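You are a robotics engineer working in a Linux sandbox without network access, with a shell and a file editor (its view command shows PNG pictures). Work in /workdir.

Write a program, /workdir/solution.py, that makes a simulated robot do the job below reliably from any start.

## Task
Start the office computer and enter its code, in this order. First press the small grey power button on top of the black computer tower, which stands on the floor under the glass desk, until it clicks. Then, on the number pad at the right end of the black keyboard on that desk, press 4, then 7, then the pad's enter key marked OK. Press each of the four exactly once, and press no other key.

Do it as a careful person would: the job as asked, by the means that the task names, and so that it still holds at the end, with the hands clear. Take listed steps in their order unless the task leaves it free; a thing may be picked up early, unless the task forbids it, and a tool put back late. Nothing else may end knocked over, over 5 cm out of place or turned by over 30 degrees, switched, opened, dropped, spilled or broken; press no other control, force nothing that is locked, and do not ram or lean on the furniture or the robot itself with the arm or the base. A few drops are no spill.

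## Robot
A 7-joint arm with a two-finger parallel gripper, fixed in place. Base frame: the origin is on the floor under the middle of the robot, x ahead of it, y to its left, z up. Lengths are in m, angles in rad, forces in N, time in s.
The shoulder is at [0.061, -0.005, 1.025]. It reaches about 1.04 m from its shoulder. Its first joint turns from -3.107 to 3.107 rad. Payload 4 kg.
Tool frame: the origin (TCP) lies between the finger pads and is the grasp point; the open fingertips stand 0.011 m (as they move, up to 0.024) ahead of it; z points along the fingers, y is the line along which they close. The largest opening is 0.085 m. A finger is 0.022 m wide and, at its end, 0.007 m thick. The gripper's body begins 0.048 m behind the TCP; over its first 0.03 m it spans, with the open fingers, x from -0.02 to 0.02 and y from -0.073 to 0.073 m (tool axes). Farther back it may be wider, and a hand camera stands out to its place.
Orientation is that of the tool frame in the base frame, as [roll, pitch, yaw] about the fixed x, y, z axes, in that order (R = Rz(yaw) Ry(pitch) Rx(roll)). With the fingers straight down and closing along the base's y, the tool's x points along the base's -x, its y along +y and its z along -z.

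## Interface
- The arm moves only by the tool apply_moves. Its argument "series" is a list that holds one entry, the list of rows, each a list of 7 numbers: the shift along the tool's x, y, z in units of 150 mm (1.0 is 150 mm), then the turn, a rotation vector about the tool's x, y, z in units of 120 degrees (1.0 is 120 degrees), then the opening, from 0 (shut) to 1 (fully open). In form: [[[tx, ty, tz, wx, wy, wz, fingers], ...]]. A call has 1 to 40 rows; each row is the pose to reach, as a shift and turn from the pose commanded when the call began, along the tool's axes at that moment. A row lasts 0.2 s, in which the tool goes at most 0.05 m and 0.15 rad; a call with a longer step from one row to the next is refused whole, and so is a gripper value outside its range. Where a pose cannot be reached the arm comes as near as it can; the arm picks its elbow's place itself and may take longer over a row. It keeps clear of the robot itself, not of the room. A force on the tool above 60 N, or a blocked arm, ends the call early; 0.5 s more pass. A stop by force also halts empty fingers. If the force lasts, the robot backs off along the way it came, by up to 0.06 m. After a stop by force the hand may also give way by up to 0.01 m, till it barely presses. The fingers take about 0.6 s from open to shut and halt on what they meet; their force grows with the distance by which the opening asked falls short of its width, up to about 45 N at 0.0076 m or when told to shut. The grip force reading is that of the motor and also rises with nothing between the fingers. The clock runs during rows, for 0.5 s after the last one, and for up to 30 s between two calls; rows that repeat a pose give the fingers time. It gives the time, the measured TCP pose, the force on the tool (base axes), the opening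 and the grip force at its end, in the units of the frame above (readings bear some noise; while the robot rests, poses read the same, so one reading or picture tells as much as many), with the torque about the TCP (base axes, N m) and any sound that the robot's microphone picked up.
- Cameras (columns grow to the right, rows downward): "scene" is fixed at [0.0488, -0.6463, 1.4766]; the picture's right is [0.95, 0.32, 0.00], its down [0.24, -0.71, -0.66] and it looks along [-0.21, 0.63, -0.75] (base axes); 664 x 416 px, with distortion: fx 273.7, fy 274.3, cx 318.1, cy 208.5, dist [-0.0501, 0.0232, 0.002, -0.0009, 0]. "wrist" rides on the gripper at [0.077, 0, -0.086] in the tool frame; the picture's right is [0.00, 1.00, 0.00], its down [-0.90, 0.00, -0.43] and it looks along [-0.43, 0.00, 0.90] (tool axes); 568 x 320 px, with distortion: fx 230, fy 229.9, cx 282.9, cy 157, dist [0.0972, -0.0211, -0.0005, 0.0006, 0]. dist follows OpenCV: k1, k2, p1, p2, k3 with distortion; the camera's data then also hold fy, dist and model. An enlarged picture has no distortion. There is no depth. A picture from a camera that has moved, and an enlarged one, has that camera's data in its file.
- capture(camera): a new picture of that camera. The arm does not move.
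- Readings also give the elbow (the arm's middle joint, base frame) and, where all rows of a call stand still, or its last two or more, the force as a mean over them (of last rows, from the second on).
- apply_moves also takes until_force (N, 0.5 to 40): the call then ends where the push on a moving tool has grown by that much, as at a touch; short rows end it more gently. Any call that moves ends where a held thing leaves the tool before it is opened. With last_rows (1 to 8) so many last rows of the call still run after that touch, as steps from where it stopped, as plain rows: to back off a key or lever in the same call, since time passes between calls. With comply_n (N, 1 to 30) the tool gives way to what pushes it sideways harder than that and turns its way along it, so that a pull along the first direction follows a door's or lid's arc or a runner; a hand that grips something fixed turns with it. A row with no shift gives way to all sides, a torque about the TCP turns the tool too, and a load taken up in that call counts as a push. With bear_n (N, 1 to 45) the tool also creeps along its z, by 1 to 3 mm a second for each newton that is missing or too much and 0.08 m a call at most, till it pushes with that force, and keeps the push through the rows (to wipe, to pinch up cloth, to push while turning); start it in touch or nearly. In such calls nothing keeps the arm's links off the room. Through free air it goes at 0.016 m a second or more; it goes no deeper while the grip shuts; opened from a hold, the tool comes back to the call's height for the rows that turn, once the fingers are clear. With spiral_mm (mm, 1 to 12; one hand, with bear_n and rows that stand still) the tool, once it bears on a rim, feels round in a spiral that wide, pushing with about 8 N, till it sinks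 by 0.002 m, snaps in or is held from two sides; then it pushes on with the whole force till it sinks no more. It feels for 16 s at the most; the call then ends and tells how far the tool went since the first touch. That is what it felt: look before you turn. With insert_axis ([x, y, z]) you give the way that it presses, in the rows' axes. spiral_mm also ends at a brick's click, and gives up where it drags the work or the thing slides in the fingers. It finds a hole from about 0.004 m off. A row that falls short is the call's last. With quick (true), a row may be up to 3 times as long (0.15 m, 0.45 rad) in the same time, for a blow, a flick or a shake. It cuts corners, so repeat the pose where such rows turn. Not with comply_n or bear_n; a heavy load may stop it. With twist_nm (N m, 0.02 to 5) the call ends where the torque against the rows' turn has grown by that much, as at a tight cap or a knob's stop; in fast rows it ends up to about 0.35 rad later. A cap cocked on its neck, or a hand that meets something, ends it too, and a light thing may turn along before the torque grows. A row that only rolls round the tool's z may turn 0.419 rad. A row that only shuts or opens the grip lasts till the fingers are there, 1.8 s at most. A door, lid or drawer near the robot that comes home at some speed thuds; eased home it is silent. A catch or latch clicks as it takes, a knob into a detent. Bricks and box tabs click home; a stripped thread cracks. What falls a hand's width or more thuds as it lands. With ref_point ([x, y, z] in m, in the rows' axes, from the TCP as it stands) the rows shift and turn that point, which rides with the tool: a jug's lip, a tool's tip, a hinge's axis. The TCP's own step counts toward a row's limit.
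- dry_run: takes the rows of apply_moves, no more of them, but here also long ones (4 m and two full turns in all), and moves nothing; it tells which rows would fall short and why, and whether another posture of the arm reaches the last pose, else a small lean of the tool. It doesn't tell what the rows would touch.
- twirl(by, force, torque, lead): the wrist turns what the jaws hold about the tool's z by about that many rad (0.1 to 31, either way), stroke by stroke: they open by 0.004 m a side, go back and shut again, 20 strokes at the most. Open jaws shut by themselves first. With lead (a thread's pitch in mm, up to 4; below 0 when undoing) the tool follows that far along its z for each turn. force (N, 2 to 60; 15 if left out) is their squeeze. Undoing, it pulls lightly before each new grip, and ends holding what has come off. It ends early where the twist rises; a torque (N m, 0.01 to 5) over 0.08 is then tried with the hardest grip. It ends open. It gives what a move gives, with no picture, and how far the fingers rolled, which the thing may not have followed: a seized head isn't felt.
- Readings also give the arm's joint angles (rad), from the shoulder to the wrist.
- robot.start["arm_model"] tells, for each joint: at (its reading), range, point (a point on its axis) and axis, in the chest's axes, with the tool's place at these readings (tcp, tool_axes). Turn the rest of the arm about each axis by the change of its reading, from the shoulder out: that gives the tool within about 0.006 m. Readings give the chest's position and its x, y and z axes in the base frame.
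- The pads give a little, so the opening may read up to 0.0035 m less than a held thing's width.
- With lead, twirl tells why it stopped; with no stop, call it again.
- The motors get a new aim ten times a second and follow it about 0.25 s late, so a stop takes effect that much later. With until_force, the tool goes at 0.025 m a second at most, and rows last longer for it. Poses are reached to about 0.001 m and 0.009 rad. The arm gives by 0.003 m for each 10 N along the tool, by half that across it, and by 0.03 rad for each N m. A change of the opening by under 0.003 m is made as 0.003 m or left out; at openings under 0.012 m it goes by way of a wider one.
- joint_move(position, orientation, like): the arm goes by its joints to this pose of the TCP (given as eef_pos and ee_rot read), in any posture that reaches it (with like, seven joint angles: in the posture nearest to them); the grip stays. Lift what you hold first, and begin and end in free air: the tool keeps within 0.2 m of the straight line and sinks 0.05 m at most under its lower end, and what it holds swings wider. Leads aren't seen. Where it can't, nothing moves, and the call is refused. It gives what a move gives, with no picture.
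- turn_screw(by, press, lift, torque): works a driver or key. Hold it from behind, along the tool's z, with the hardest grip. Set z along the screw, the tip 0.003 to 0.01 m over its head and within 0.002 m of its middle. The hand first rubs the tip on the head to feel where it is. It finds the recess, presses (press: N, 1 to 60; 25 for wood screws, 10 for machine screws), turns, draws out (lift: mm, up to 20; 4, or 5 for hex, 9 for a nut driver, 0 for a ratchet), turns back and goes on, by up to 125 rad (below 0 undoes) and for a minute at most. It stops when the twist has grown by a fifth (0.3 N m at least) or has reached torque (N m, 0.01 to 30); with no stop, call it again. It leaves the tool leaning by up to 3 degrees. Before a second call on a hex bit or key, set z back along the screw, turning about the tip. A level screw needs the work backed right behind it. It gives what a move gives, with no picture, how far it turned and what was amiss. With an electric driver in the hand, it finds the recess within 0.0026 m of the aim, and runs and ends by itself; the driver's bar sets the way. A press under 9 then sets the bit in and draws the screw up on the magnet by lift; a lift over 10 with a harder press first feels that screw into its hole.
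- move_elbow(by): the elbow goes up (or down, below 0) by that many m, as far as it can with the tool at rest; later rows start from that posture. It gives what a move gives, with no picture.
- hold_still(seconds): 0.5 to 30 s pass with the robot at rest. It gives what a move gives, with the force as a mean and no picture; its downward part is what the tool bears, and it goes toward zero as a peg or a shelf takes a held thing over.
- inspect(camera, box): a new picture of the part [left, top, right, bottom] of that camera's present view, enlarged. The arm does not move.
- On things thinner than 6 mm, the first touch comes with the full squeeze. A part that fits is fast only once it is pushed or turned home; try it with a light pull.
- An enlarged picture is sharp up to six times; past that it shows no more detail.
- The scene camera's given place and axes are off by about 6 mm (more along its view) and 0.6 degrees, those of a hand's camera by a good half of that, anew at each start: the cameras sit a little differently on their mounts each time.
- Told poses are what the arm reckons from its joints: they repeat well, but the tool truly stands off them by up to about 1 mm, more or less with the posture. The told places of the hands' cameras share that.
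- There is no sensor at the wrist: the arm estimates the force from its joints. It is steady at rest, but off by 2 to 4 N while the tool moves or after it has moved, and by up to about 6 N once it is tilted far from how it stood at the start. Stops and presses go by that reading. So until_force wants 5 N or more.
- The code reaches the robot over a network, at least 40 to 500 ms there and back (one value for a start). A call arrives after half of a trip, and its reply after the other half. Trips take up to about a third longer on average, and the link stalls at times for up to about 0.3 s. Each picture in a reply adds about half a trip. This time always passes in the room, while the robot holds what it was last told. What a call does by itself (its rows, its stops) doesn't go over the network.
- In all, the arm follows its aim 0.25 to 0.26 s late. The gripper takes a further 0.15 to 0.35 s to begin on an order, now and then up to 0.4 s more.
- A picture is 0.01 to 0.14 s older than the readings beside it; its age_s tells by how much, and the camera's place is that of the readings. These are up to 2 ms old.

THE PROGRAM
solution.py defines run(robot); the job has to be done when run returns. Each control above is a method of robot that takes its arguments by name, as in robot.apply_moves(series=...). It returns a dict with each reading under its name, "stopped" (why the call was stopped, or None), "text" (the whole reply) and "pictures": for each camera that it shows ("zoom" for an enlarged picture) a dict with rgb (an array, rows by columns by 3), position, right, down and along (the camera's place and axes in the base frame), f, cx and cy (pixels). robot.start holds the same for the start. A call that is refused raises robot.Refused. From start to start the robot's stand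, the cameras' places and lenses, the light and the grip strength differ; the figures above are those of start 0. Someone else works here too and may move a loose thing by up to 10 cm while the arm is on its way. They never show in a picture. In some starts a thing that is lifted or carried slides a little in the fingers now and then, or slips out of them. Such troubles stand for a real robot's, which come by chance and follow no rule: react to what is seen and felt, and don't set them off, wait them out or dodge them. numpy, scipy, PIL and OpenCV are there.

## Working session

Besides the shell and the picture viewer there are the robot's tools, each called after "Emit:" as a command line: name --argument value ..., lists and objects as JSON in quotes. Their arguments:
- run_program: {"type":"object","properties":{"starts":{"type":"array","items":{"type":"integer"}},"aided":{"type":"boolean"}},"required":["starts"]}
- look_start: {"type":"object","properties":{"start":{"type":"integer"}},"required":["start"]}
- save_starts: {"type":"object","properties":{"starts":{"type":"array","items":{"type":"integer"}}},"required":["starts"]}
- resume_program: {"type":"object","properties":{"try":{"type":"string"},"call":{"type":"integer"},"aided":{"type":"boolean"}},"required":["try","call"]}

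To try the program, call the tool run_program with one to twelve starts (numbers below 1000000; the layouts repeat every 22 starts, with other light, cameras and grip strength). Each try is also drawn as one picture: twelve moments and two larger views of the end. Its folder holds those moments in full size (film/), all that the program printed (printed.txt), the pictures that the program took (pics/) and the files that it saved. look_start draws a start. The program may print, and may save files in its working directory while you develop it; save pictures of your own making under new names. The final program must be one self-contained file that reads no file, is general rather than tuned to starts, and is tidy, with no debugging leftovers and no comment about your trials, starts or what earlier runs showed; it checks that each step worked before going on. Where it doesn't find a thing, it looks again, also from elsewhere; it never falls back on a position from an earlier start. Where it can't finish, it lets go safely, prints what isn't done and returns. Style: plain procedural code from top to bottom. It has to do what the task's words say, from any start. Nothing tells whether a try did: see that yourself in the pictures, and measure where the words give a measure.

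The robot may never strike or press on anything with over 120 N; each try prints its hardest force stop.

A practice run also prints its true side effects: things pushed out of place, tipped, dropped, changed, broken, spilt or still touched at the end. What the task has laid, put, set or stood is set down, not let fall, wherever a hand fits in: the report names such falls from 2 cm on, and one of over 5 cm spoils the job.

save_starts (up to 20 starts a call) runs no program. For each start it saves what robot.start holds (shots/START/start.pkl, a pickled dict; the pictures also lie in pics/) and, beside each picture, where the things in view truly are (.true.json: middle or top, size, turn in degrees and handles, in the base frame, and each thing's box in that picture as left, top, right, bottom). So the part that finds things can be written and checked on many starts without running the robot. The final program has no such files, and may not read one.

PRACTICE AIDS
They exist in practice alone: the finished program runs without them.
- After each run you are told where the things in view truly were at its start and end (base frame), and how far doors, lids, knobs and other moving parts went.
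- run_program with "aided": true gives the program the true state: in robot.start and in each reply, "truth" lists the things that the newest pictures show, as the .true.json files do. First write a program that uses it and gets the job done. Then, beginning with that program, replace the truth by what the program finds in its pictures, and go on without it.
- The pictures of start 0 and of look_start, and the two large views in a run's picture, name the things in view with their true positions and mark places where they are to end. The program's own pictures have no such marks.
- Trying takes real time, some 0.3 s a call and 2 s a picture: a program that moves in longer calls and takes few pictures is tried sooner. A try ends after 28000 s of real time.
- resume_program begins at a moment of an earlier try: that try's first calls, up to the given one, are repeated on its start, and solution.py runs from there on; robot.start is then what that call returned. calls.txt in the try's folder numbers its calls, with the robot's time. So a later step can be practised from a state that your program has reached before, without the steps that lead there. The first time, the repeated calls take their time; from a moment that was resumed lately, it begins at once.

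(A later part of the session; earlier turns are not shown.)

Emit:
run_program --starts '[0,1,2,3,8,10,13,19,22,23,11,15]' --aided true

```text
start 0: the program ran to its end; ended at 79 s after 51 calls; force stops 0; side effects: none; picture: runs/006_start0/film.png
truly, at the start (base frame, m): computer power key middle [0.247, 0.587, 0.373], slid to -0.0 (shut 0.0, open 0.002); keypad four key middle [0.74, 0.22, 0.768], slid to -0.0 (shut 0.0, open 0.002); keypad seven key middle [0.755, 0.235, 0.768], slid to -0.0 (shut 0.0, open 0.002); keypad enter key middle [0.764, 0.166, 0.768], slid to -0.0 (shut 0.0, open 0.002); keyboard middle [0.643, 0.335, 0.76], turned -46.0 degrees; wide return key middle [0.668, 0.295, 0.768], slid to -0.0 (shut 0.0, open 0.002); number row five key middle [0.589, 0.436, 0.768], slid to -0.0 (shut 0.0, open 0.002); number row four key middle [0.576, 0.449, 0.768], slid to -0.0 (shut 0.0, open 0.002); number row three key middle [0.563, 0.463, 0.768], slid to -0.0 (shut 0.0, open 0.002); number row zero key middle [0.654, 0.368, 0.768], slid to -0.0 (shut 0.0, open 0.002); number row two key middle [0.55, 0.476, 0.768], slid to -0.0 (shut 0.0, open 0.002); number row one key middle [0.537, 0.489, 0.768], slid to -0.0 (shut 0.0, open 0.002); keypad zero key middle [0.71, 0.192, 0.768], slid to -0.0 (shut 0.0, open 0.002); keypad one key middle [0.725, 0.206, 0.768], slid to -0.0 (shut 0.0, open 0.002); keypad two key middle [0.738, 0.193, 0.768], slid to -0.0 (shut 0.0, open 0.002); keypad five key middle [0.753, 0.207, 0.768], slid to -0.0 (shut 0.0, open 0.002)
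truly, at the end (base frame, m): computer power key middle [0.247, 0.587, 0.373], slid to -0.0 (shut 0.0, open 0.002); keypad four key middle [0.74, 0.22, 0.768], slid to -0.0 (shut 0.0, open 0.002); keypad seven key middle [0.755, 0.235, 0.768], slid to -0.0 (shut 0.0, open 0.002); keypad enter key middle [0.764, 0.166, 0.768], slid to -0.0 (shut 0.0, open 0.002); keypad clear key middle [0.749, 0.151, 0.768], slid to -0.0 (shut 0.0, open 0.002); keypad zero key middle [0.71, 0.192, 0.768], slid to -0.0 (shut 0.0, open 0.002); keypad three key middle [0.751, 0.179, 0.768], slid to -0.0 (shut 0.0, open 0.002); keypad two key middle [0.738, 0.193, 0.768], slid to -0.0 (shut 0.0, open 0.002); keypad one key middle [0.725, 0.206, 0.768], slid to -0.0 (shut 0.0, open 0.002); keypad six key middle [0.766, 0.193, 0.768], slid to -0.0 (shut 0.0, open 0.002); keypad five key middle [0.753, 0.207, 0.768], slid to -0.0 (shut 0.0, open 0.002); keypad nine key middle [0.781, 0.208, 0.768], slid to -0.0 (shut 0.0, open 0.002); keypad eight key middle [0.768, 0.221, 0.768], slid to -0.0 (shut 0.0, open 0.002); wide return key middle [0.668, 0.295, 0.768], slid to -0.0 (shut 0.0, open 0.002); payment slip middle [0.807, 0.032, 0.75], its own corners [[0.676, 0.037, 0.75], [0.812, -0.099, 0.751], [0.938, 0.027, 0.75], [0.802, 0.163, 0.75]], 100% lying open; keyboard middle [0.643, 0.335, 0.76], turned -46.0 degrees
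truly, parts that move: computer power key slides from 0 (shut) to 2 (open) mm: -0 at the start, -0 to -0 on the way, -0 at the end; keypad four key slides from 0 (shut) to 2 (open) mm: -0 at the start, -0 to -0 on the way, -0 at the end; keypad seven key slides from 0 (shut) to 2 (open) mm: -0 at the start, -0 to -0 on the way, -0 at the end; keypad enter key slides from 0 (shut) to 2 (open) mm: -0 at the start, -0 to -0 on the way, -0 at the end; wide return key slides from 0 (shut) to 2 (open) mm: -0 at the start, -0 to -0 on the way, -0 at the end; number row five key slides from 0 (shut) to 2 (open) mm: -0 at the start, -0 to -0 on the way, -0 at the end; number row four key slides from 0 (shut) to 2 (open) mm: -0 at the start, -0 to -0 on the way, -0 at the end; number row three key slides from 0 (shut) to 2 (open) mm: -0 at the start, -0 to -0 on the way, -0 at the end
go [0.161 0.455 1.09 ] [ 1.27  0.56 -0.    1.22 -0.    1.35  2.66] 0.06 [-0.6  0.6 -0.9] 6.3 None
go [0.062 0.356 1.09 ] [ 1.43  0.29 -0.    1.65 -0.    1.2   2.5 ] 0.01 [ 0.1 -0.8  0.1] 8.9 None
go [-0.046  0.464  1.09 ] [ 1.67  0.53 -0.    1.27 -0.    1.33  2.26] 0.08 [-0.2  0.4 -0.1] 13.0 None
go [0.039 0.521 1.09 ] [ 1.51  0.68 -0.    1.02 -0.    1.44  2.42] 0.08 [ 0.2  0.1 -1. ] 15.6 None
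go [0.181 0.379 1.09 ] [ 1.18  0.41 -0.    1.48 -0.    1.25  2.74] 0.08 [0.5 0.1 0.2] 18.3 None
go [0.074 0.414 1.   ] [ 1.62  0.21  0.    1.71  0.14  1.11 -0.89] 0.02 [0.  0.2 0.2] 30.2 None
go [0.067 0.407 0.76 ] [ 1.73  0.59  0.    2.18  0.97  0.31 -1.87] 0.02 [-0.3  0.1 -0.2] 34.1 None
go [0.074 0.414 0.5  ] [ 1.79  1.32  0.1   2.   -0.45 -0.39 -0.56] 0.01 [-0.3  0.5  0.1] 39.3 None
go [0.145 0.485 0.43 ] [ 1.76  1.55  0.15  1.75 -0.59 -0.53 -0.43] 0.02 [-0.6 -0.2 -0.1] 42.0 None
go [0.181 0.521 0.42 ] [ 1.76  1.65  0.15  1.64 -0.72 -0.68 -0.33] 0.02 [-0.1  0.  -0.1] 45.0 None
go [0.212 0.552 0.41 ] [ 1.71  1.71  0.15  1.52 -0.76 -0.73 -0.24] 0.01 [ 0.4 -0.2 -0.7] 47.9 None
go [0.181 0.521 0.42 ] [ 1.76  1.65  0.15  1.64 -0.72 -0.68 -0.33] 0.02 [-0.2  0.3  0. ] 50.8 None
go [0.145 0.485 0.43 ] [ 1.76  1.55  0.15  1.75 -0.59 -0.53 -0.43] 0.02 [-0.2 -0.3  0.1] 52.4 None
go [0.074 0.414 0.5  ] [ 1.79  1.32  0.1   2.   -0.45 -0.39 -0.56] 0.02 [ 0.3 -0.6  0.2] 54.1 None
go [0.067 0.407 0.76 ] [ 1.73  0.59  0.    2.18  0.97  0.31 -1.87] 0.03 [-0.2  0.1  0.4] 59.2 None
refused it found no way there; nothing moved
go [0.074 0.414 1.   ] [ 1.45  0.21 -0.2   1.7   0.19  1.12 -0.94] 0.05 [0.3 0.2 0.6] 63.2 None
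go [0.472 0.412 1.15 ] [ 0.78  0.3  -0.    1.63 -0.    0.77  0.  ] 0.03 [ 0.9  0.  -0.1] 67.0 None
go [0.721 0.161 0.951] [ 0.08  0.8  -0.    1.46 -0.52  0.6   1.09] 0.01 [ 0.4 -0.   0.1] 72.9 None
go [0.754 0.234 0.779] [ 0.23  0.99 -0.    1.16 -0.39  0.65  0.83] 0.01 [-0.5  0.3 -0.2] 75.9 None
go [0.721 0.161 1.021] [ 0.08  0.71 -0.    1.39 -0.42  0.75  0.97] 0.02 [ 0.4 -0.4  0.1] 78.6 None

start 1: the program ran to its end; ended at 88 s after 50 calls; force stops 0; side effects: none; picture: runs/006_start1/film.png
truly, at the start (base frame, m): computer power key middle [0.64, 0.29, 0.373], slid to -0.0 (shut 0.0, open 0.002); keypad four key middle [0.729, -0.318, 0.768], slid to -0.0 (shut 0.0, open 0.002); keypad seven key middle [0.749, -0.318, 0.768], slid to -0.0 (shut 0.0, open 0.002); keypad enter key middle [0.707, -0.374, 0.768], slid to -0.0 (shut 0.0, open 0.002); wide return key middle [0.731, -0.215, 0.768], slid to -0.0 (shut 0.0, open 0.002); keyboard middle [0.741, -0.168, 0.76], turned -91.0 degrees; number row seven key middle [0.774, -0.096, 0.768], slid to -0.0 (shut 0.0, open 0.002); number row eight key middle [0.773, -0.115, 0.768], slid to -0.0 (shut 0.0, open 0.002); keypad zero key middle [0.688, -0.317, 0.768], slid to -0.0 (shut 0.0, open 0.002); number row six key middle [0.774, -0.077, 0.768], slid to -0.0 (shut 0.0, open 0.002); number row nine key middle [0.773, -0.134, 0.768], slid to -0.0 (shut 0.0, open 0.002); number row five key middle [0.774, -0.059, 0.768], slid to -0.0 (shut 0.0, open 0.002); number row zero key middle [0.773, -0.152, 0.768], slid to -0.0 (shut 0.0, open 0.002); number row four key middle [0.775, -0.04, 0.768], slid to -0.0 (shut 0.0, open 0.002); number row three key middle [0.775, -0.021, 0.768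], slid to -0.0 (shut 0.0, open 0.002); number row two key middle [0.775, -0.003, 0.768], slid to -0.0 (shut 0.0, open 0.002)
truly, at the end (base frame, m): computer power key middle [0.64, 0.29, 0.373], slid to -0.0 (shut 0.0, open 0.002); keypad four key middle [0.729, -0.318, 0.768], slid to -0.0 (shut 0.0, open 0.002); keypad seven key middle [0.749, -0.318, 0.768], slid to -0.0 (shut 0.0, open 0.002); keypad enter key middle [0.707, -0.374, 0.768], slid to -0.0 (shut 0.0, open 0.002); keypad clear key middle [0.687, -0.373, 0.768], slid to -0.0 (shut 0.0, open 0.002); keypad zero key middle [0.688, -0.317, 0.768], slid to -0.0 (shut 0.0, open 0.002); keypad three key middle [0.708, -0.355, 0.768], slid to -0.0 (shut 0.0, open 0.002); keypad two key middle [0.708, -0.336, 0.768], slid to -0.0 (shut 0.0, open 0.002); keypad one key middle [0.708, -0.318, 0.768], slid to -0.0 (shut 0.0, open 0.002); keypad six key middle [0.728, -0.355, 0.768], slid to -0.0 (shut 0.0, open 0.002); keypad five key middle [0.728, -0.337, 0.768], slid to -0.0 (shut 0.0, open 0.002); keypad nine key middle [0.749, -0.356, 0.768], slid to -0.0 (shut 0.0, open 0.002); keypad eight key middle [0.749, -0.337, 0.768], slid to -0.0 (shut 0.0, open 0.002); wide return key middle [0.731, -0.215, 0.768], slid to -0.0 (shut 0.0, open 0.002); payment slip middle [0.643, -0.498, 0.75], its own corners [[0.554, -0.402, 0.75], [0.554, -0.594, 0.751], [0.732, -0.594, 0.75], [0.732, -0.402, 0.75]], 100% lying open; keyboard middle [0.741, -0.168, 0.76], turned -91.0 degrees
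truly, parts that move: computer power key slides from 0 (shut) to 2 (open) mm: -0 at the start, -0 to -0 on the way, -0 at the end; keypad four key slides from 0 (shut) to 2 (open) mm: -0 at the start, -0 to -0 on the way, -0 at the end; keypad seven key slides from 0 (shut) to 2 (open) mm: -0 at the start, -0 to -0 on the way, -0 at the end; keypad enter key slides from 0 (shut) to 2 (open) mm: -0 at the start, -0 to -0 on the way, -0 at the end; wide return key slides from 0 (shut) to 2 (open) mm: -0 at the start, -0 to -0 on the way, -0 at the end; number row seven key slides from 0 (shut) to 2 (open) mm: -0 at the start, -0 to -0 on the way, -0 at the end; number row eight key slides from 0 (shut) to 2 (open) mm: -0 at the start, -0 to -0 on the way, -0 at the end; keypad zero key slides from 0 (shut) to 2 (open) mm: -0 at the start, -0 to -0 on the way, -0 at the end
go [0.486 0.25  1.09 ] [ 0.46  0.64 -0.    1.09  0.    1.41  2.68] 0.06 [ 0.  -0.1  0.3] 19.1 None
go [0.346 0.25  1.09 ] [ 0.6   0.35 -0.    1.57 -0.    1.22  2.54] 0.01 [-0.4 -0.1 -0.2] 21.8 None
go [0.346 0.41  1.09 ] [0.84 0.6  0.   1.16 0.   1.38 2.3 ] 0.06 [ 0.2  0.7 -0.4] 25.7 None
go [0.446 0.39  1.09 ] [0.7  0.76 0.   0.86 0.   1.52 2.44] 0.07 [ 0.2 -0.2  0. ] 28.4 None
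go [0.446 0.19  1.09 ] [ 0.39  0.49 -0.    1.35 -0.    1.3   2.76] 0.07 [ 0.1 -0.3  0.6] 31.1 None
go [0.396 0.29  1.   ] [ 0.78  0.27  0.    1.63  0.14  1.13 -0.84] 0.01 [0.2 0.5 0.2] 42.9 None
go [0.386 0.29  0.76 ] [ 0.89  0.62  0.    2.1   0.85  0.33 -1.69] 0.05 [-0.5 -0.1 -0.1] 46.3 None
go [0.396 0.29  0.5  ] [ 0.95  1.31  0.1   1.92 -0.51 -0.32 -0.43] 0.0 [ 0.4 -0.1 -0. ] 51.2 None
go [0.496 0.29  0.43 ] [ 0.92  1.54  0.15  1.67 -0.62 -0.47 -0.33] 0.01 [0.4 0.4 0. ] 53.7 None
go [0.546 0.29  0.42 ] [ 0.92  1.64  0.15  1.56 -0.73 -0.63 -0.24] 0.01 [-0.1  0.2  0.1] 56.5 None
go [0.591 0.29  0.41 ] [ 0.87  1.71  0.15  1.43 -0.78 -0.68 -0.15] 0.01 [0.1 0.4 0.2] 59.2 None
go [0.546 0.29  0.42 ] [ 0.92  1.64  0.15  1.56 -0.73 -0.63 -0.24] 0.0 [-0.6  0.5 -0.2] 61.9 None
go [0.496 0.29  0.43 ] [ 0.92  1.54  0.15  1.67 -0.62 -0.47 -0.33] 0.0 [-0.4  0.4  0.3] 63.4 None
go [0.396 0.29  0.5  ] [ 0.95  1.31  0.1   1.92 -0.51 -0.32 -0.43] 0.02 [-0.   0.3 -0.1] 65.1 None
go [0.386 0.29  0.76 ] [ 0.89  0.62  0.    2.1   0.85  0.33 -1.69] 0.06 [ 0.1  0.5 -0.1] 70.1 None
go [0.396 0.29  1.   ] [ 0.78  0.27  0.    1.63  0.14  1.13 -0.84] 0.03 [0.7 0.  0.5] 73.5 None
go [0.676 0.    1.15 ] [-0.    0.37 -0.    1.52 -0.    0.81  0.  ] 0.02 [-0.3 -0.2 -0.2] 77.0 None
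go [ 0.674 -0.346  0.951] [-0.66  0.84 -0.    1.37 -0.47  0.63  0.99] 0.02 [-0.2 -0.1 -0. ] 82.6 None
go [ 0.749 -0.318  0.779] [-0.52  1.05 -0.    1.02 -0.34  0.71  0.74] 0.0 [-0.3  0.3 -0.3] 85.4 None
go [ 0.674 -0.346  1.021] [-0.66  0.75 -0.    1.3  -0.39  0.77  0.89] 0.01 [-0.3  0.   0.3] 88.1 None

start 2: the program ran to its end; ended at 89 s after 50 calls; force stops 0; side effects: none; picture: runs/006_start2/film.png
truly, at the start (base frame, m): keypad four key middle [0.679, -0.318, 0.768], slid to -0.0 (shut 0.0, open 0.002); keypad seven key middle [0.699, -0.318, 0.768], slid to -0.0 (shut 0.0, open 0.002); keypad enter key middle [0.657, -0.373, 0.768], slid to -0.0 (shut 0.0, open 0.002); wide return key middle [0.681, -0.214, 0.768], slid to -0.0 (shut 0.0, open 0.002); keypad zero key middle [0.638, -0.317, 0.768], slid to -0.0 (shut 0.0, open 0.002); keyboard middle [0.691, -0.168, 0.76], turned -91.0 degrees; keypad one key middle [0.658, -0.317, 0.768], slid to -0.0 (shut 0.0, open 0.002); keypad two key middle [0.658, -0.336, 0.768], slid to -0.0 (shut 0.0, open 0.002); number row zero key middle [0.723, -0.152, 0.768], slid to -0.0 (shut 0.0, open 0.002); number row nine key middle [0.723, -0.133, 0.768], slid to -0.0 (shut 0.0, open 0.002); number row eight key middle [0.723, -0.115, 0.768], slid to -0.0 (shut 0.0, open 0.002); keypad three key middle [0.658, -0.355, 0.768], slid to -0.0 (shut 0.0, open 0.002); keypad five key middle [0.679, -0.336, 0.768], slid to -0.0 (shut 0.0, open 0.002); keypad clear key middle [0.637, -0.373, 0.768], slid to -0.0 (shut 0.0, open 0.002); number row seven key middle [0.724, -0.096, 0.768], slid to -0.0 (shut 0.0, open 0.002); keypad six key middle [0.678, -0.355, 0.768], slid to -0.0 (shut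 0.0, open 0.002)
truly, at the end (base frame, m): computer power key middle [0.59, 0.29, 0.373], slid to -0.0 (shut 0.0, open 0.002); keypad four key middle [0.679, -0.318, 0.768], slid to -0.0 (shut 0.0, open 0.002); keypad seven key middle [0.699, -0.318, 0.768], slid to -0.0 (shut 0.0, open 0.002); keypad enter key middle [0.657, -0.373, 0.768], slid to -0.0 (shut 0.0, open 0.002); keypad clear key middle [0.637, -0.373, 0.768], slid to -0.0 (shut 0.0, open 0.002); keypad zero key middle [0.638, -0.317, 0.768], slid to -0.0 (shut 0.0, open 0.002); keypad three key middle [0.658, -0.355, 0.768], slid to -0.0 (shut 0.0, open 0.002); keypad two key middle [0.658, -0.336, 0.768], slid to -0.0 (shut 0.0, open 0.002); keypad one key middle [0.658, -0.317, 0.768], slid to -0.0 (shut 0.0, open 0.002); keypad six key middle [0.678, -0.355, 0.768], slid to -0.0 (shut 0.0, open 0.002); keypad five key middle [0.679, -0.336, 0.768], slid to -0.0 (shut 0.0, open 0.002); keypad nine key middle [0.699, -0.355, 0.768], slid to -0.0 (shut 0.0, open 0.002); keypad eight key middle [0.699, -0.337, 0.768], slid to -0.0 (shut 0.0, open 0.002); wide return key middle [0.681, -0.214, 0.768], slid to -0.0 (shut 0.0, open 0.002); payment slip middle [0.593, -0.498, 0.75], its own corners [[0.504, -0.402, 0.75], [0.504, -0.594, 0.751], [0.682, -0.594, 0.75], [0.682, -0.402, 0.75]], 100% lying open; keyboard middle [0.691, -0.168, 0.76], turned -91.0 degrees
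truly, parts that move: keypad four key slides from 0 (shut) to 2 (open) mm: -0 at the start, -0 to -0 on the way, -0 at the end; keypad seven key slides from 0 (shut) to 2 (open) mm: -0 at the start, -0 to -0 on the way, -0 at the end; keypad enter key slides from 0 (shut) to 2 (open) mm: -0 at the start, -0 to -0 on the way, -0 at the end; wide return key slides from 0 (shut) to 2 (open) mm: -0 at the start, -0 to -0 on the way, -0 at the end; keypad zero key slides from 0 (shut) to 2 (open) mm: -0 at the start, -0 to -0 on the way, -0 at the end; keypad one key slides from 0 (shut) to 2 (open) mm: -0 at the start, -0 to -0 on the way, -0 at the end; keypad two key slides from 0 (shut) to 2 (open) mm: -0 at the start, -0 to -0 on the way, -0 at the end; number row zero key slides from 0 (shut) to 2 (open) mm: -0 at the start, -0 to -0 on the way, -0 at the end
go [0.436 0.25  1.09 ] [ 0.5   0.53 -0.    1.29  0.    1.33  2.64] 0.07 [-0.4  0.   0.2] 18.2 None
go [0.296 0.25  1.09 ] [ 0.67  0.26 -0.    1.7   0.    1.18  2.47] 0.05 [-0.2  0.1  0.5] 20.7 None
go [0.296 0.41  1.09 ] [0.92 0.52 0.   1.3  0.   1.32 2.23] 0.08 [-0.2  0.8  0.2] 24.5 None
go [0.396 0.39  1.09 ] [0.75 0.65 0.   1.06 0.   1.42 2.39] 0.04 [ 0.2 -0.6 -0.5] 27.1 None
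go [0.396 0.19  1.09 ] [ 0.43  0.38 -0.    1.52  0.    1.24  2.72] 0.07 [ 0.1 -0.4  0.5] 29.8 None
go [0.346 0.29  1.   ] [ 0.88  0.19  0.    1.73  0.15  1.11 -0.94] 0.01 [-0.6  0.   0.1] 41.6 None
go [0.336 0.29  0.76 ] [ 1.    0.59  0.    2.2   0.97  0.32 -1.93] 0.06 [ 0.1 -0.1  0.1] 45.5 None
go [0.346 0.29  0.5  ] [ 1.06  1.32  0.1   2.01 -0.47 -0.39 -0.59] 0.0 [ 0.4 -0.1  0.1] 50.6 None
go [0.446 0.29  0.43 ] [ 1.02  1.55  0.15  1.76 -0.61 -0.53 -0.46] 0.01 [ 0.8 -0.2 -0.2] 53.1 None
go [0.496 0.29  0.42 ] [ 1.02  1.65  0.15  1.66 -0.75 -0.69 -0.35] 0.01 [ 0.6 -0.1 -0.8] 55.9 None
go [0.541 0.29  0.41 ] [ 0.97  1.72  0.15  1.54 -0.8  -0.74 -0.26] 0.0 [ 0.3 -0.5 -0.1] 58.5 None
go [0.496 0.29  0.42 ] [ 1.02  1.65  0.15  1.66 -0.75 -0.69 -0.35] 0.01 [-0.1 -0.1 -0.3] 61.1 None
go [0.446 0.29  0.43 ] [ 1.02  1.55  0.15  1.76 -0.61 -0.53 -0.46] 0.01 [ 0.1 -0.3 -0.2] 62.6 None
go [0.346 0.29  0.5  ] [ 1.06  1.32  0.1   2.01 -0.47 -0.39 -0.59] 0.01 [-0.1  0.   0.3] 64.3 None
go [0.336 0.29  0.76 ] [ 1.    0.59  0.    2.2   0.97  0.32 -1.93] 0.04 [ 0.4 -0.3  0.8] 69.5 None
go [0.346 0.29  1.   ] [ 0.88  0.19  0.    1.73  0.15  1.11 -0.94] 0.03 [-0.5 -0.1  0.5] 73.2 None
go [0.626 0.    1.15 ] [-0.    0.26 -0.    1.68 -0.    0.76  0.  ] 0.01 [ 0.3 -0.1 -0.4] 77.0 None
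go [ 0.624 -0.346  0.951] [-0.72  0.77 -0.    1.53 -0.55  0.57  1.14] 0.01 [ 0.4 -0.1 -0.7] 82.9 None
go [ 0.699 -0.318  0.779] [-0.56  0.95 -0.    1.25 -0.42  0.6   0.87] 0.02 [ 0.6  0.6 -0.4] 85.9 None
go [ 0.624 -0.346  1.021] [-0.72  0.67 -0.    1.46 -0.44  0.72  1.01] 0.02 [-0.1  0.   0.5] 88.6 None

start 3: the program ran to its end; ended at 72 s after 50 calls; force stops 0; side effects: none; picture: runs/006_start3/film.png
truly, at the start (base frame, m): computer power key middle [0.248, 0.587, 0.373], slid to -0.0 (shut 0.0, open 0.002); keypad four key middle [0.74, 0.22, 0.768], slid to -0.0 (shut 0.0, open 0.002); keypad seven key middle [0.755, 0.234, 0.768], slid to -0.0 (shut 0.0, open 0.002); keypad enter key middle [0.764, 0.166, 0.768], slid to -0.0 (shut 0.0, open 0.002)
truly, at the end (base frame, m): computer power key middle [0.248, 0.587, 0.373], slid to -0.0 (shut 0.0, open 0.002); keypad four key middle [0.74, 0.22, 0.768], slid to -0.0 (shut 0.0, open 0.002); keypad seven key middle [0.755, 0.234, 0.768], slid to -0.0 (shut 0.0, open 0.002); keypad enter key middle [0.764, 0.166, 0.768], slid to -0.0 (shut 0.0, open 0.002); keypad clear key middle [0.749, 0.151, 0.768], slid to -0.0 (shut 0.0, open 0.002); keypad zero key middle [0.71, 0.192, 0.768], slid to -0.0 (shut 0.0, open 0.002); keypad three key middle [0.751, 0.179, 0.768], slid to -0.0 (shut 0.0, open 0.002); keypad two key middle [0.738, 0.192, 0.768], slid to -0.0 (shut 0.0, open 0.002); keypad one key middle [0.725, 0.206, 0.768], slid to -0.0 (shut 0.0, open 0.002); keypad six key middle [0.766, 0.193, 0.768], slid to -0.0 (shut 0.0, open 0.002); keypad five key middle [0.753, 0.207, 0.768], slid to -0.0 (shut 0.0, open 0.002); keypad nine key middle [0.781, 0.207,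 0.768], slid to -0.0 (shut 0.0, open 0.002); keypad eight key middle [0.768, 0.221, 0.768], slid to -0.0 (shut 0.0, open 0.002); wide return key middle [0.668, 0.294, 0.768], slid to -0.0 (shut 0.0, open 0.002); payment slip middle [0.807, 0.032, 0.75], its own corners [[0.676, 0.037, 0.75], [0.812, -0.099, 0.751], [0.938, 0.027, 0.75], [0.802, 0.163, 0.75]], 100% lying open; keyboard middle [0.643, 0.334, 0.76], turned -46.0 degrees
truly, parts that move: computer power key slides from 0 (shut) to 2 (open) mm: -0 at the start, -0 to -0 on the way, -0 at the end; keypad four key slides from 0 (shut) to 2 (open) mm: -0 at the start, -0 to -0 on the way, -0 at the end; keypad seven key slides from 0 (shut) to 2 (open) mm: -0 at the start, -0 to -0 on the way, -0 at the end; keypad enter key slides from 0 (shut) to 2 (open) mm: -0 at the start, -0 to -0 on the way, -0 at the end; number row three key slides from 0 (shut) to 2 (open) mm: -0 at the start, -0 to -0 on the way, -0 at the end; number row one key slides from 0 (shut) to 2 (open) mm: -0 at the start, -0 to -0 on the way, -0 at the end; number row two key slides from 0 (shut) to 2 (open) mm: -0 at the start, -0 to -0 on the way, -0 at the end; number row four key slides from 0 (shut) to 2 (open) mm: -0 at the start, -0 to -0 on the way, -0 at the end
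go [0.162 0.455 1.09 ] [ 1.27  0.56 -0.    1.22  0.    1.35  2.66] 0.06 [ 0.2 -0.3 -0.5] 5.8 None
go [0.063 0.356 1.09 ] [ 1.43  0.29 -0.    1.65  0.    1.2   2.5 ] 0.0 [-0.1 -0.2 -0.3] 8.2 None
go [-0.045  0.464  1.09 ] [1.66 0.53 0.   1.28 0.   1.33 2.26] 0.07 [-0.3 -0.3 -0.4] 11.5 None
go [0.04  0.521 1.09 ] [1.51 0.68 0.   1.02 0.   1.44 2.42] 0.07 [ 0.4  0.3 -0.3] 13.9 None
go [0.182 0.379 1.09 ] [ 1.18  0.41 -0.    1.48  0.    1.25  2.75] 0.07 [ 0.3 -0.2  0.3] 16.3 None
go [0.075 0.414 1.   ] [ 1.61  0.2   0.    1.71  0.14  1.11 -0.88] 0.02 [-0.4 -0.2  0.1] 27.9 None
go [0.068 0.407 0.76 ] [ 1.73  0.59  0.    2.19  0.97  0.31 -1.87] 0.04 [ 0.2 -0.1 -0.2] 31.8 None
go [0.075 0.414 0.5  ] [ 1.79  1.32  0.1   2.   -0.45 -0.39 -0.56] 0.01 [-0.  -0.4  0.2] 36.8 None
go [0.146 0.485 0.43 ] [ 1.76  1.55  0.15  1.75 -0.58 -0.53 -0.43] 0.02 [ 0.3  0.6 -0.2] 39.1 None
go [0.182 0.521 0.42 ] [ 1.76  1.65  0.15  1.64 -0.71 -0.69 -0.33] 0.01 [0.1 0.2 0.4] 41.4 None
go [0.213 0.552 0.41 ] [ 1.71  1.71  0.15  1.52 -0.76 -0.73 -0.24] 0.01 [ 0.  -0.2  0.1] 43.7 None
go [0.182 0.521 0.42 ] [ 1.76  1.65  0.15  1.64 -0.71 -0.69 -0.33] 0.02 [-0.4  0.2  0.1] 46.1 None
go [0.146 0.485 0.43 ] [ 1.76  1.55  0.15  1.75 -0.58 -0.53 -0.43] 0.02 [-0.7 -0.1  0.1] 47.5 None
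go [0.075 0.414 0.5  ] [ 1.79  1.32  0.1   2.   -0.45 -0.39 -0.56] 0.02 [-0.1  0.3  0.2] 49.3 None
go [0.068 0.407 0.76 ] [ 1.73  0.59  0.    2.19  0.97  0.31 -1.87] 0.02 [ 0.1 -0.  -0.1] 54.4 None
go [0.075 0.414 1.   ] [ 1.61  0.2   0.    1.71  0.14  1.11 -0.88] 0.05 [-0.7 -0.5 -0. ] 58.0 None
go [0.473 0.413 1.15 ] [ 0.78  0.3  -0.    1.63 -0.    0.77  0.  ] 0.02 [ 0.3  0.2 -0.5] 61.6 None
go [0.722 0.161 0.951] [ 0.08  0.8  -0.    1.45 -0.51  0.6   1.09] 0.02 [ 0.  -0.3  0.2] 66.9 None
go [0.755 0.234 0.779] [ 0.23  0.99 -0.    1.15 -0.39  0.65  0.83] 0.02 [-0.   0.1 -0.2] 69.4 None
go [0.722 0.161 1.021] [ 0.08  0.71 -0.    1.38 -0.42  0.75  0.97] 0.01 [0.2 0.1 0.6] 71.8 None

start 8: the program ran to its end; ended at 76 s after 50 calls; force stops 0; side effects: none; picture: runs/006_start8/film.png
truly, at the start (base frame, m): computer power key middle [0.54, 0.34, 0.373], slid to -0.0 (shut 0.0, open 0.002); keypad four key middle [0.629, -0.268, 0.768], slid to -0.0 (shut 0.0, open 0.002); keypad seven key middle [0.649, -0.268, 0.768], slid to -0.0 (shut 0.0, open 0.002); keypad enter key middle [0.607, -0.324, 0.768], slid to -0.0 (shut 0.0, open 0.002); number row one key middle [0.676, 0.066, 0.768], slid to -0.0 (shut 0.0, open 0.002); number row two key middle [0.675, 0.047, 0.768], slid to -0.0 (shut 0.0, open 0.002); number row three key middle [0.675, 0.029, 0.768], slid to -0.0 (shut 0.0, open 0.002); number row four key middle [0.675, 0.01, 0.768], slid to -0.0 (shut 0.0, open 0.002); number row five key middle [0.674, -0.009, 0.768], slid to -0.0 (shut 0.0, open 0.002); number row six key middle [0.674, -0.027, 0.768], slid to -0.0 (shut 0.0, open 0.002); number row seven key middle [0.674, -0.046, 0.768], slid to -0.0 (shut 0.0, open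 0.002); number row eight key middle [0.673, -0.065, 0.768], slid to -0.0 (shut 0.0, open 0.002); number row nine key middle [0.673, -0.083, 0.768], slid to -0.0 (shut 0.0, open 0.002); keyboard middle [0.641, -0.118, 0.76], turned -91.0 degrees; number row zero key middle [0.673, -0.102, 0.768], slid to -0.0 (shut 0.0, open 0.002); wide return key middle [0.631, -0.165, 0.768], slid to -0.0 (shut 0.0, open 0.002)
truly, at the end (base frame, m): computer power key middle [0.54, 0.34, 0.373], slid to -0.0 (shut 0.0, open 0.002); keypad four key middle [0.629, -0.268, 0.768], slid to -0.0 (shut 0.0, open 0.002); keypad seven key middle [0.649, -0.268, 0.768], slid to -0.0 (shut 0.0, open 0.002); keypad enter key middle [0.607, -0.324, 0.768], slid to -0.0 (shut 0.0, open 0.002); keypad clear key middle [0.587, -0.323, 0.768], slid to -0.0 (shut 0.0, open 0.002); keypad zero key middle [0.588, -0.267, 0.768], slid to -0.0 (shut 0.0, open 0.002); keypad three key middle [0.608, -0.305, 0.768], slid to -0.0 (shut 0.0, open 0.002); keypad two key middle [0.608, -0.286, 0.768], slid to -0.0 (shut 0.0, open 0.002); keypad one key middle [0.608, -0.267, 0.768], slid to -0.0 (shut 0.0, open 0.002); keypad six key middle [0.628, -0.305, 0.768], slid to -0.0 (shut 0.0, open 0.002); keypad five key middle [0.628, -0.287, 0.768], slid to -0.0 (shut 0.0, open 0.002); keypad nine key middle [0.649, -0.306, 0.768], slid to -0.0 (shut 0.0, open 0.002); keypad eight key middle [0.649, -0.287, 0.768], slid to -0.0 (shut 0.0, open 0.002); wide return key middle [0.631, -0.165, 0.768], slid to -0.0 (shut 0.0, open 0.002); payment slip middle [0.543, -0.448, 0.75], its own corners [[0.454, -0.352, 0.75], [0.454, -0.544, 0.751], [0.632, -0.544, 0.75], [0.632, -0.352, 0.75]], 100% lying open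; keyboard middle [0.641, -0.118, 0.76], turned -91.0 degrees
truly, parts that move: computer power key slides from 0 (shut) to 2 (open) mm: -0 at the start, -0 to -0 on the way, -0 at the end; keypad four key slides from 0 (shut) to 2 (open) mm: -0 at the start, -0 to -0 on the way, -0 at the end; keypad seven key slides from 0 (shut) to 2 (open) mm: -0 at the start, -0 to -0 on the way, -0 at the end; keypad enter key slides from 0 (shut) to 2 (open) mm: -0 at the start, -0 to -0 on the way, -0 at the end; number row one key slides from 0 (shut) to 2 (open) mm: -0 at the start, -0 to -0 on the way, -0 at the end; number row two key slides from 0 (shut) to 2 (open) mm: -0 at the start, -0 to -0 on the way, -0 at the end; number row three key slides from 0 (shut) to 2 (open) mm: -0 at the start, -0 to -0 on the way, -0 at the end; number row four key slides from 0 (shut) to 2 (open) mm: -0 at the start, -0 to -0 on the way, -0 at the end
go [0.386 0.25  1.09 ] [ 0.55  0.43 -0.    1.45  0.    1.26  2.59] 0.05 [-0.5  0.   0.3] 5.8 None
go [0.246 0.25  1.09 ] [ 0.76  0.18 -0.    1.81 -0.    1.16  2.39] 0.08 [-0.5  0.4  0.1] 8.1 None
go [0.246 0.46  1.09 ] [1.05 0.56 0.   1.24 0.   1.35 2.09] 0.06 [ 0.2  0.3 -0.4] 12.1 None
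go [0.346 0.44  1.09 ] [0.88 0.66 0.   1.05 0.   1.43 2.26] 0.03 [-0.1  0.1 -0.3] 14.5 None
go [0.346 0.24  1.09 ] [ 0.58  0.34 -0.    1.59  0.    1.22  2.56] 0.05 [-0.2 -0.4  0.3] 17.2 None
go [0.296 0.34  1.   ] [ 1.06  0.22  0.    1.69  0.17  1.15 -1.12] 0.01 [ 0.3 -0.3 -0.5] 29.2 None
go [0.286 0.34  0.76 ] [ 1.19  0.61  0.    2.12  0.82  0.41 -1.95] 0.03 [-0.2  0.2 -0.2] 32.5 None
go [0.296 0.34  0.5  ] [ 1.25  1.31  0.1   1.95 -0.72 -0.3  -0.52] 0.02 [-0.   0.1 -0.5] 37.9 None
go [0.396 0.34  0.43 ] [ 1.2   1.55  0.15  1.72 -0.85 -0.46 -0.39] 0.0 [ 0.5 -0.5 -0.2] 40.2 None
go [0.446 0.34  0.42 ] [ 1.2   1.65  0.15  1.62 -0.98 -0.62 -0.29] 0.01 [ 0.4 -0.3 -0.4] 42.8 None
go [0.491 0.34  0.41 ] [ 1.15  1.71  0.15  1.5  -1.01 -0.69 -0.2 ] 0.01 [ 0.4 -0.5 -0.4] 45.4 None
go [0.446 0.34  0.42 ] [ 1.2   1.65  0.15  1.62 -0.98 -0.62 -0.29] 0.0 [-0.7  0.2  0.4] 47.8 None
go [0.396 0.34  0.43 ] [ 1.2   1.55  0.15  1.72 -0.85 -0.46 -0.39] 0.01 [-0.5 -0.2  0.1] 49.3 None
go [0.296 0.34  0.5  ] [ 1.25  1.31  0.1   1.95 -0.72 -0.3  -0.52] 0.01 [-0.7 -0.1  0.1] 51.1 None
go [0.286 0.34  0.76 ] [ 1.19  0.61  0.    2.12  0.82  0.41 -1.95] 0.04 [-0.3  0.   0.4] 56.5 None
go [0.296 0.34  1.   ] [ 1.06  0.22  0.    1.69  0.17  1.15 -1.12] 0.06 [0.3 0.2 0.6] 59.8 None
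go [0.576 0.    1.15 ] [-0.    0.15 -0.    1.83 -0.    0.72  0.  ] 0.06 [ 0.5 -0.7  0.3] 64.1 None
go [ 0.574 -0.296  0.951] [-0.7   0.65 -0.    1.79 -0.7   0.45  1.31] 0.03 [-0.3 -0.6 -0.2] 70.4 None
go [ 0.649 -0.268  0.779] [-0.53  0.83 -0.    1.55 -0.54  0.44  0.99] 0.02 [ 0.3 -0.1 -0.4] 73.1 None
go [ 0.574 -0.296  1.021] [-0.7   0.53 -0.    1.72 -0.52  0.6   1.09] 0.04 [ 0.3 -0.6  0.2] 75.8 None

start 10: the program ran to its end; ended at 79 s after 50 calls; force stops 0; side effects: none; picture: runs/006_start10/film.png
truly, at the start (base frame, m): computer power key middle [0.54, 0.34, 0.373], slid to -0.0 (shut 0.0, open 0.002); keypad four key middle [0.629, -0.268, 0.768], slid to -0.0 (shut 0.0, open 0.002); keypad seven key middle [0.649, -0.268, 0.768], slid to -0.0 (shut 0.0, open 0.002); keypad enter key middle [0.607, -0.324, 0.768], slid to -0.0 (shut 0.0, open 0.002); payment slip middle [0.543, -0.448, 0.75], its own corners [[0.454, -0.352, 0.75], [0.454, -0.544, 0.751], [0.632, -0.544, 0.75], [0.632, -0.352, 0.75]], 100% lying open; keypad clear key middle [0.587, -0.323, 0.768], slid to -0.0 (shut 0.0, open 0.002); keypad zero key middle [0.588, -0.267, 0.768], slid to -0.0 (shut 0.0, open 0.002); keypad three key middle [0.608, -0.305, 0.768], slid to -0.0 (shut 0.0, open 0.002); keypad two key middle [0.608, -0.286, 0.768], slid to -0.0 (shut 0.0, open 0.002); keypad one key middle [0.608, -0.267, 0.768], slid to -0.0 (shut 0.0, open 0.002); keypad six key middle [0.628, -0.305, 0.768], slid to -0.0 (shut 0.0, open 0.002); keypad five key middle [0.628, -0.287, 0.768], slid to -0.0 (shut 0.0, open 0.002); keypad nine key middle [0.649, -0.306, 0.768], slid to -0.0 (shut 0.0, open 0.002); keypad eight key middle [0.649, -0.287,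 0.768], slid to -0.0 (shut 0.0, open 0.002); wide return key middle [0.631, -0.165, 0.768], slid to -0.0 (shut 0.0, open 0.002)
truly, at the end (base frame, m): computer power key middle [0.54, 0.34, 0.373], slid to -0.0 (shut 0.0, open 0.002); keypad four key middle [0.629, -0.268, 0.768], slid to -0.0 (shut 0.0, open 0.002); keypad seven key middle [0.649, -0.268, 0.768], slid to -0.0 (shut 0.0, open 0.002); keypad enter key middle [0.607, -0.324, 0.768], slid to -0.0 (shut 0.0, open 0.002); keypad clear key middle [0.587, -0.323, 0.768], slid to -0.0 (shut 0.0, open 0.002); keypad zero key middle [0.588, -0.267, 0.768], slid to -0.0 (shut 0.0, open 0.002); keypad three key middle [0.608, -0.305, 0.768], slid to -0.0 (shut 0.0, open 0.002); keypad two key middle [0.608, -0.286, 0.768], slid to -0.0 (shut 0.0, open 0.002); keypad one key middle [0.608, -0.267, 0.768], slid to -0.0 (shut 0.0, open 0.002); keypad six key middle [0.628, -0.305, 0.768], slid to -0.0 (shut 0.0, open 0.002); keypad five key middle [0.628, -0.287, 0.768], slid to -0.0 (shut 0.0, open 0.002); keypad nine key middle [0.649, -0.306, 0.768], slid to -0.0 (shut 0.0, open 0.002); keypad eight key middle [0.649, -0.287, 0.768], slid to -0.0 (shut 0.0, open 0.002); wide return key middle [0.631, -0.165, 0.768], slid to -0.0 (shut 0.0, open 0.002); payment slip middle [0.543, -0.448, 0.75], its own corners [[0.454, -0.352, 0.75], [0.454, -0.544, 0.751], [0.632, -0.544, 0.75], [0.632, -0.352, 0.75]], 100% lying open; keyboard middle [0.641, -0.118, 0.76], turned -91.0 degrees
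truly, parts that move: computer power key slides from 0 (shut) to 2 (open) mm: -0 at the start, -0 to -0 on the way, -0 at the end; keypad four key slides from 0 (shut) to 2 (open) mm: -0 at the start, -0 to -0 on the way, -0 at the end; keypad seven key slides from 0 (shut) to 2 (open) mm: -0 at the start, -0 to -0 on the way, -0 at the end; keypad enter key slides from 0 (shut) to 2 (open) mm: -0 at the start, -0 to -0 on the way, -0 at the end; keypad clear key slides from 0 (shut) to 2 (open) mm: -0 at the start, -0 to -0 on the way, -0 at the end; keypad zero key slides from 0 (shut) to 2 (open) mm: -0 at the start, -0 to -0 on the way, -0 at the end; keypad three key slides from 0 (shut) to 2 (open) mm: -0 at the start, -0 to -0 on the way, -0 at the end; keypad two key slides from 0 (shut) to 2 (open) mm: -0 at the start, -0 to -0 on the way, -0 at the end
go [0.386 0.25  1.09 ] [ 0.55  0.43 -0.    1.45  0.    1.26  2.59] 0.07 [0.4 0.  0.1] 16.6 None
go [0.246 0.25  1.09 ] [ 0.76  0.18 -0.    1.81  0.    1.16  2.39] 0.04 [-0.4 -0.3 -0.2] 18.6 None
go [0.246 0.46  1.09 ] [1.05 0.56 0.   1.24 0.   1.35 2.09] 0.05 [-0.6  0.4 -0.6] 21.8 None
go [0.346 0.44  1.09 ] [ 0.88  0.66 -0.    1.05  0.    1.43  2.26] 0.01 [0.8 0.1 0.2] 23.8 None
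go [0.346 0.24  1.09 ] [ 0.58  0.34 -0.    1.59  0.    1.22  2.56] 0.04 [ 0.2 -0.5  0.4] 26.2 None
go [0.296 0.34  1.   ] [ 1.06  0.22  0.    1.69  0.17  1.15 -1.12] 0.01 [ 0.2 -0.1  0.3] 37.9 None
go [0.286 0.34  0.76 ] [ 1.19  0.61  0.    2.12  0.81  0.41 -1.95] 0.05 [-0.2  0.1 -0.4] 41.1 None
go [0.296 0.34  0.5  ] [ 1.25  1.31  0.1   1.95 -0.72 -0.3  -0.52] 0.01 [-0.3  0.1 -0.4] 46.3 None
go [0.396 0.34  0.43 ] [ 1.2   1.55  0.15  1.72 -0.84 -0.46 -0.39] 0.01 [0.3 0.2 0.1] 48.2 None
go [0.446 0.34  0.42 ] [ 1.2   1.65  0.15  1.62 -0.98 -0.62 -0.29] 0.01 [-0.3 -0.1  0.1] 50.1 None
go [0.491 0.34  0.41 ] [ 1.15  1.71  0.15  1.51 -1.01 -0.69 -0.2 ] 0.0 [ 0.7  0.1 -0.4] 51.9 None
go [0.446 0.34  0.42 ] [ 1.2   1.65  0.15  1.62 -0.98 -0.62 -0.29] 0.01 [ 0.1 -0.1 -0.2] 53.6 None
go [0.396 0.34  0.43 ] [ 1.2   1.55  0.15  1.72 -0.84 -0.46 -0.39] 0.01 [-0.2 -0.1 -0.1] 55.0 None
go [0.296 0.34  0.5  ] [ 1.25  1.31  0.1   1.95 -0.72 -0.3  -0.52] 0.01 [-0.4  0.4  0.9] 56.5 None
go [0.286 0.34  0.76 ] [ 1.19  0.61  0.    2.12  0.81  0.41 -1.95] 0.03 [-0.   0.1  0.2] 61.8 None
go [0.296 0.34  1.   ] [ 1.06  0.22  0.    1.69  0.17  1.15 -1.12] 0.02 [-0.1  0.4 -0. ] 64.9 None
go [0.576 0.    1.15 ] [-0.    0.15 -0.    1.82 -0.    0.72  0.  ] 0.03 [ 0.2 -0.5 -0.3] 69.0 None
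go [ 0.574 -0.296  0.951] [-0.7   0.65 -0.    1.79 -0.7   0.45  1.31] 0.02 [ 0.2 -0.1 -0.5] 74.4 None
go [ 0.649 -0.268  0.779] [-0.53  0.83 -0.    1.54 -0.54  0.44  0.99] 0.0 [ 0.2  0.3 -0.5] 76.6 None
go [ 0.574 -0.296  1.021] [-0.7   0.53 -0.    1.72 -0.51  0.6   1.09] 0.02 [-0.1 -0.1  0.2] 78.6 None

start 13: the program ran to its end; ended at 75 s after 50 calls; force stops 0; side effects: none; picture: runs/006_start13/film.png
truly, at the start (base frame, m): computer power key middle [0.59, 0.29, 0.373], slid to -0.0 (shut 0.0, open 0.002); keypad four key middle [0.679, -0.318, 0.768], slid to -0.0 (shut 0.0, open 0.002); keypad seven key middle [0.699, -0.318, 0.768], slid to -0.0 (shut 0.0, open 0.002); keypad enter key middle [0.657, -0.374, 0.768], slid to -0.0 (shut 0.0, open 0.002); keyboard middle [0.691, -0.168, 0.76], turned -91.0 degrees; number row seven key middle [0.724, -0.096, 0.768], slid to -0.0 (shut 0.0, open 0.002); number row six key middle [0.724, -0.077, 0.768], slid to -0.0 (shut 0.0, open 0.002); number row eight key middle [0.723, -0.115, 0.768], slid to -0.0 (shut 0.0, open 0.002); wide return key middle [0.681, -0.215, 0.768], slid to -0.0 (shut 0.0, open 0.002); number row five key middle [0.724, -0.059, 0.768], slid to -0.0 (shut 0.0, open 0.002); number row nine key middle [0.723, -0.133, 0.768], slid to -0.0 (shut 0.0, open 0.002); number row four key middle [0.725, -0.04, 0.768], slid to -0.0 (shut 0.0, open 0.002); number row zero key middle [0.723, -0.152, 0.768], slid to -0.0 (shut 0.0, open 0.002); number row three key middle [0.725, -0.021, 0.768], slid to -0.0 (shut 0.0, open 0.002); number row two key middle [0.725, -0.003, 0.768], slid to -0.0 (shut 0.0, open 0.002); number row one key middle [0.726, 0.016, 0.768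], slid to -0.0 (shut 0.0, open 0.002)
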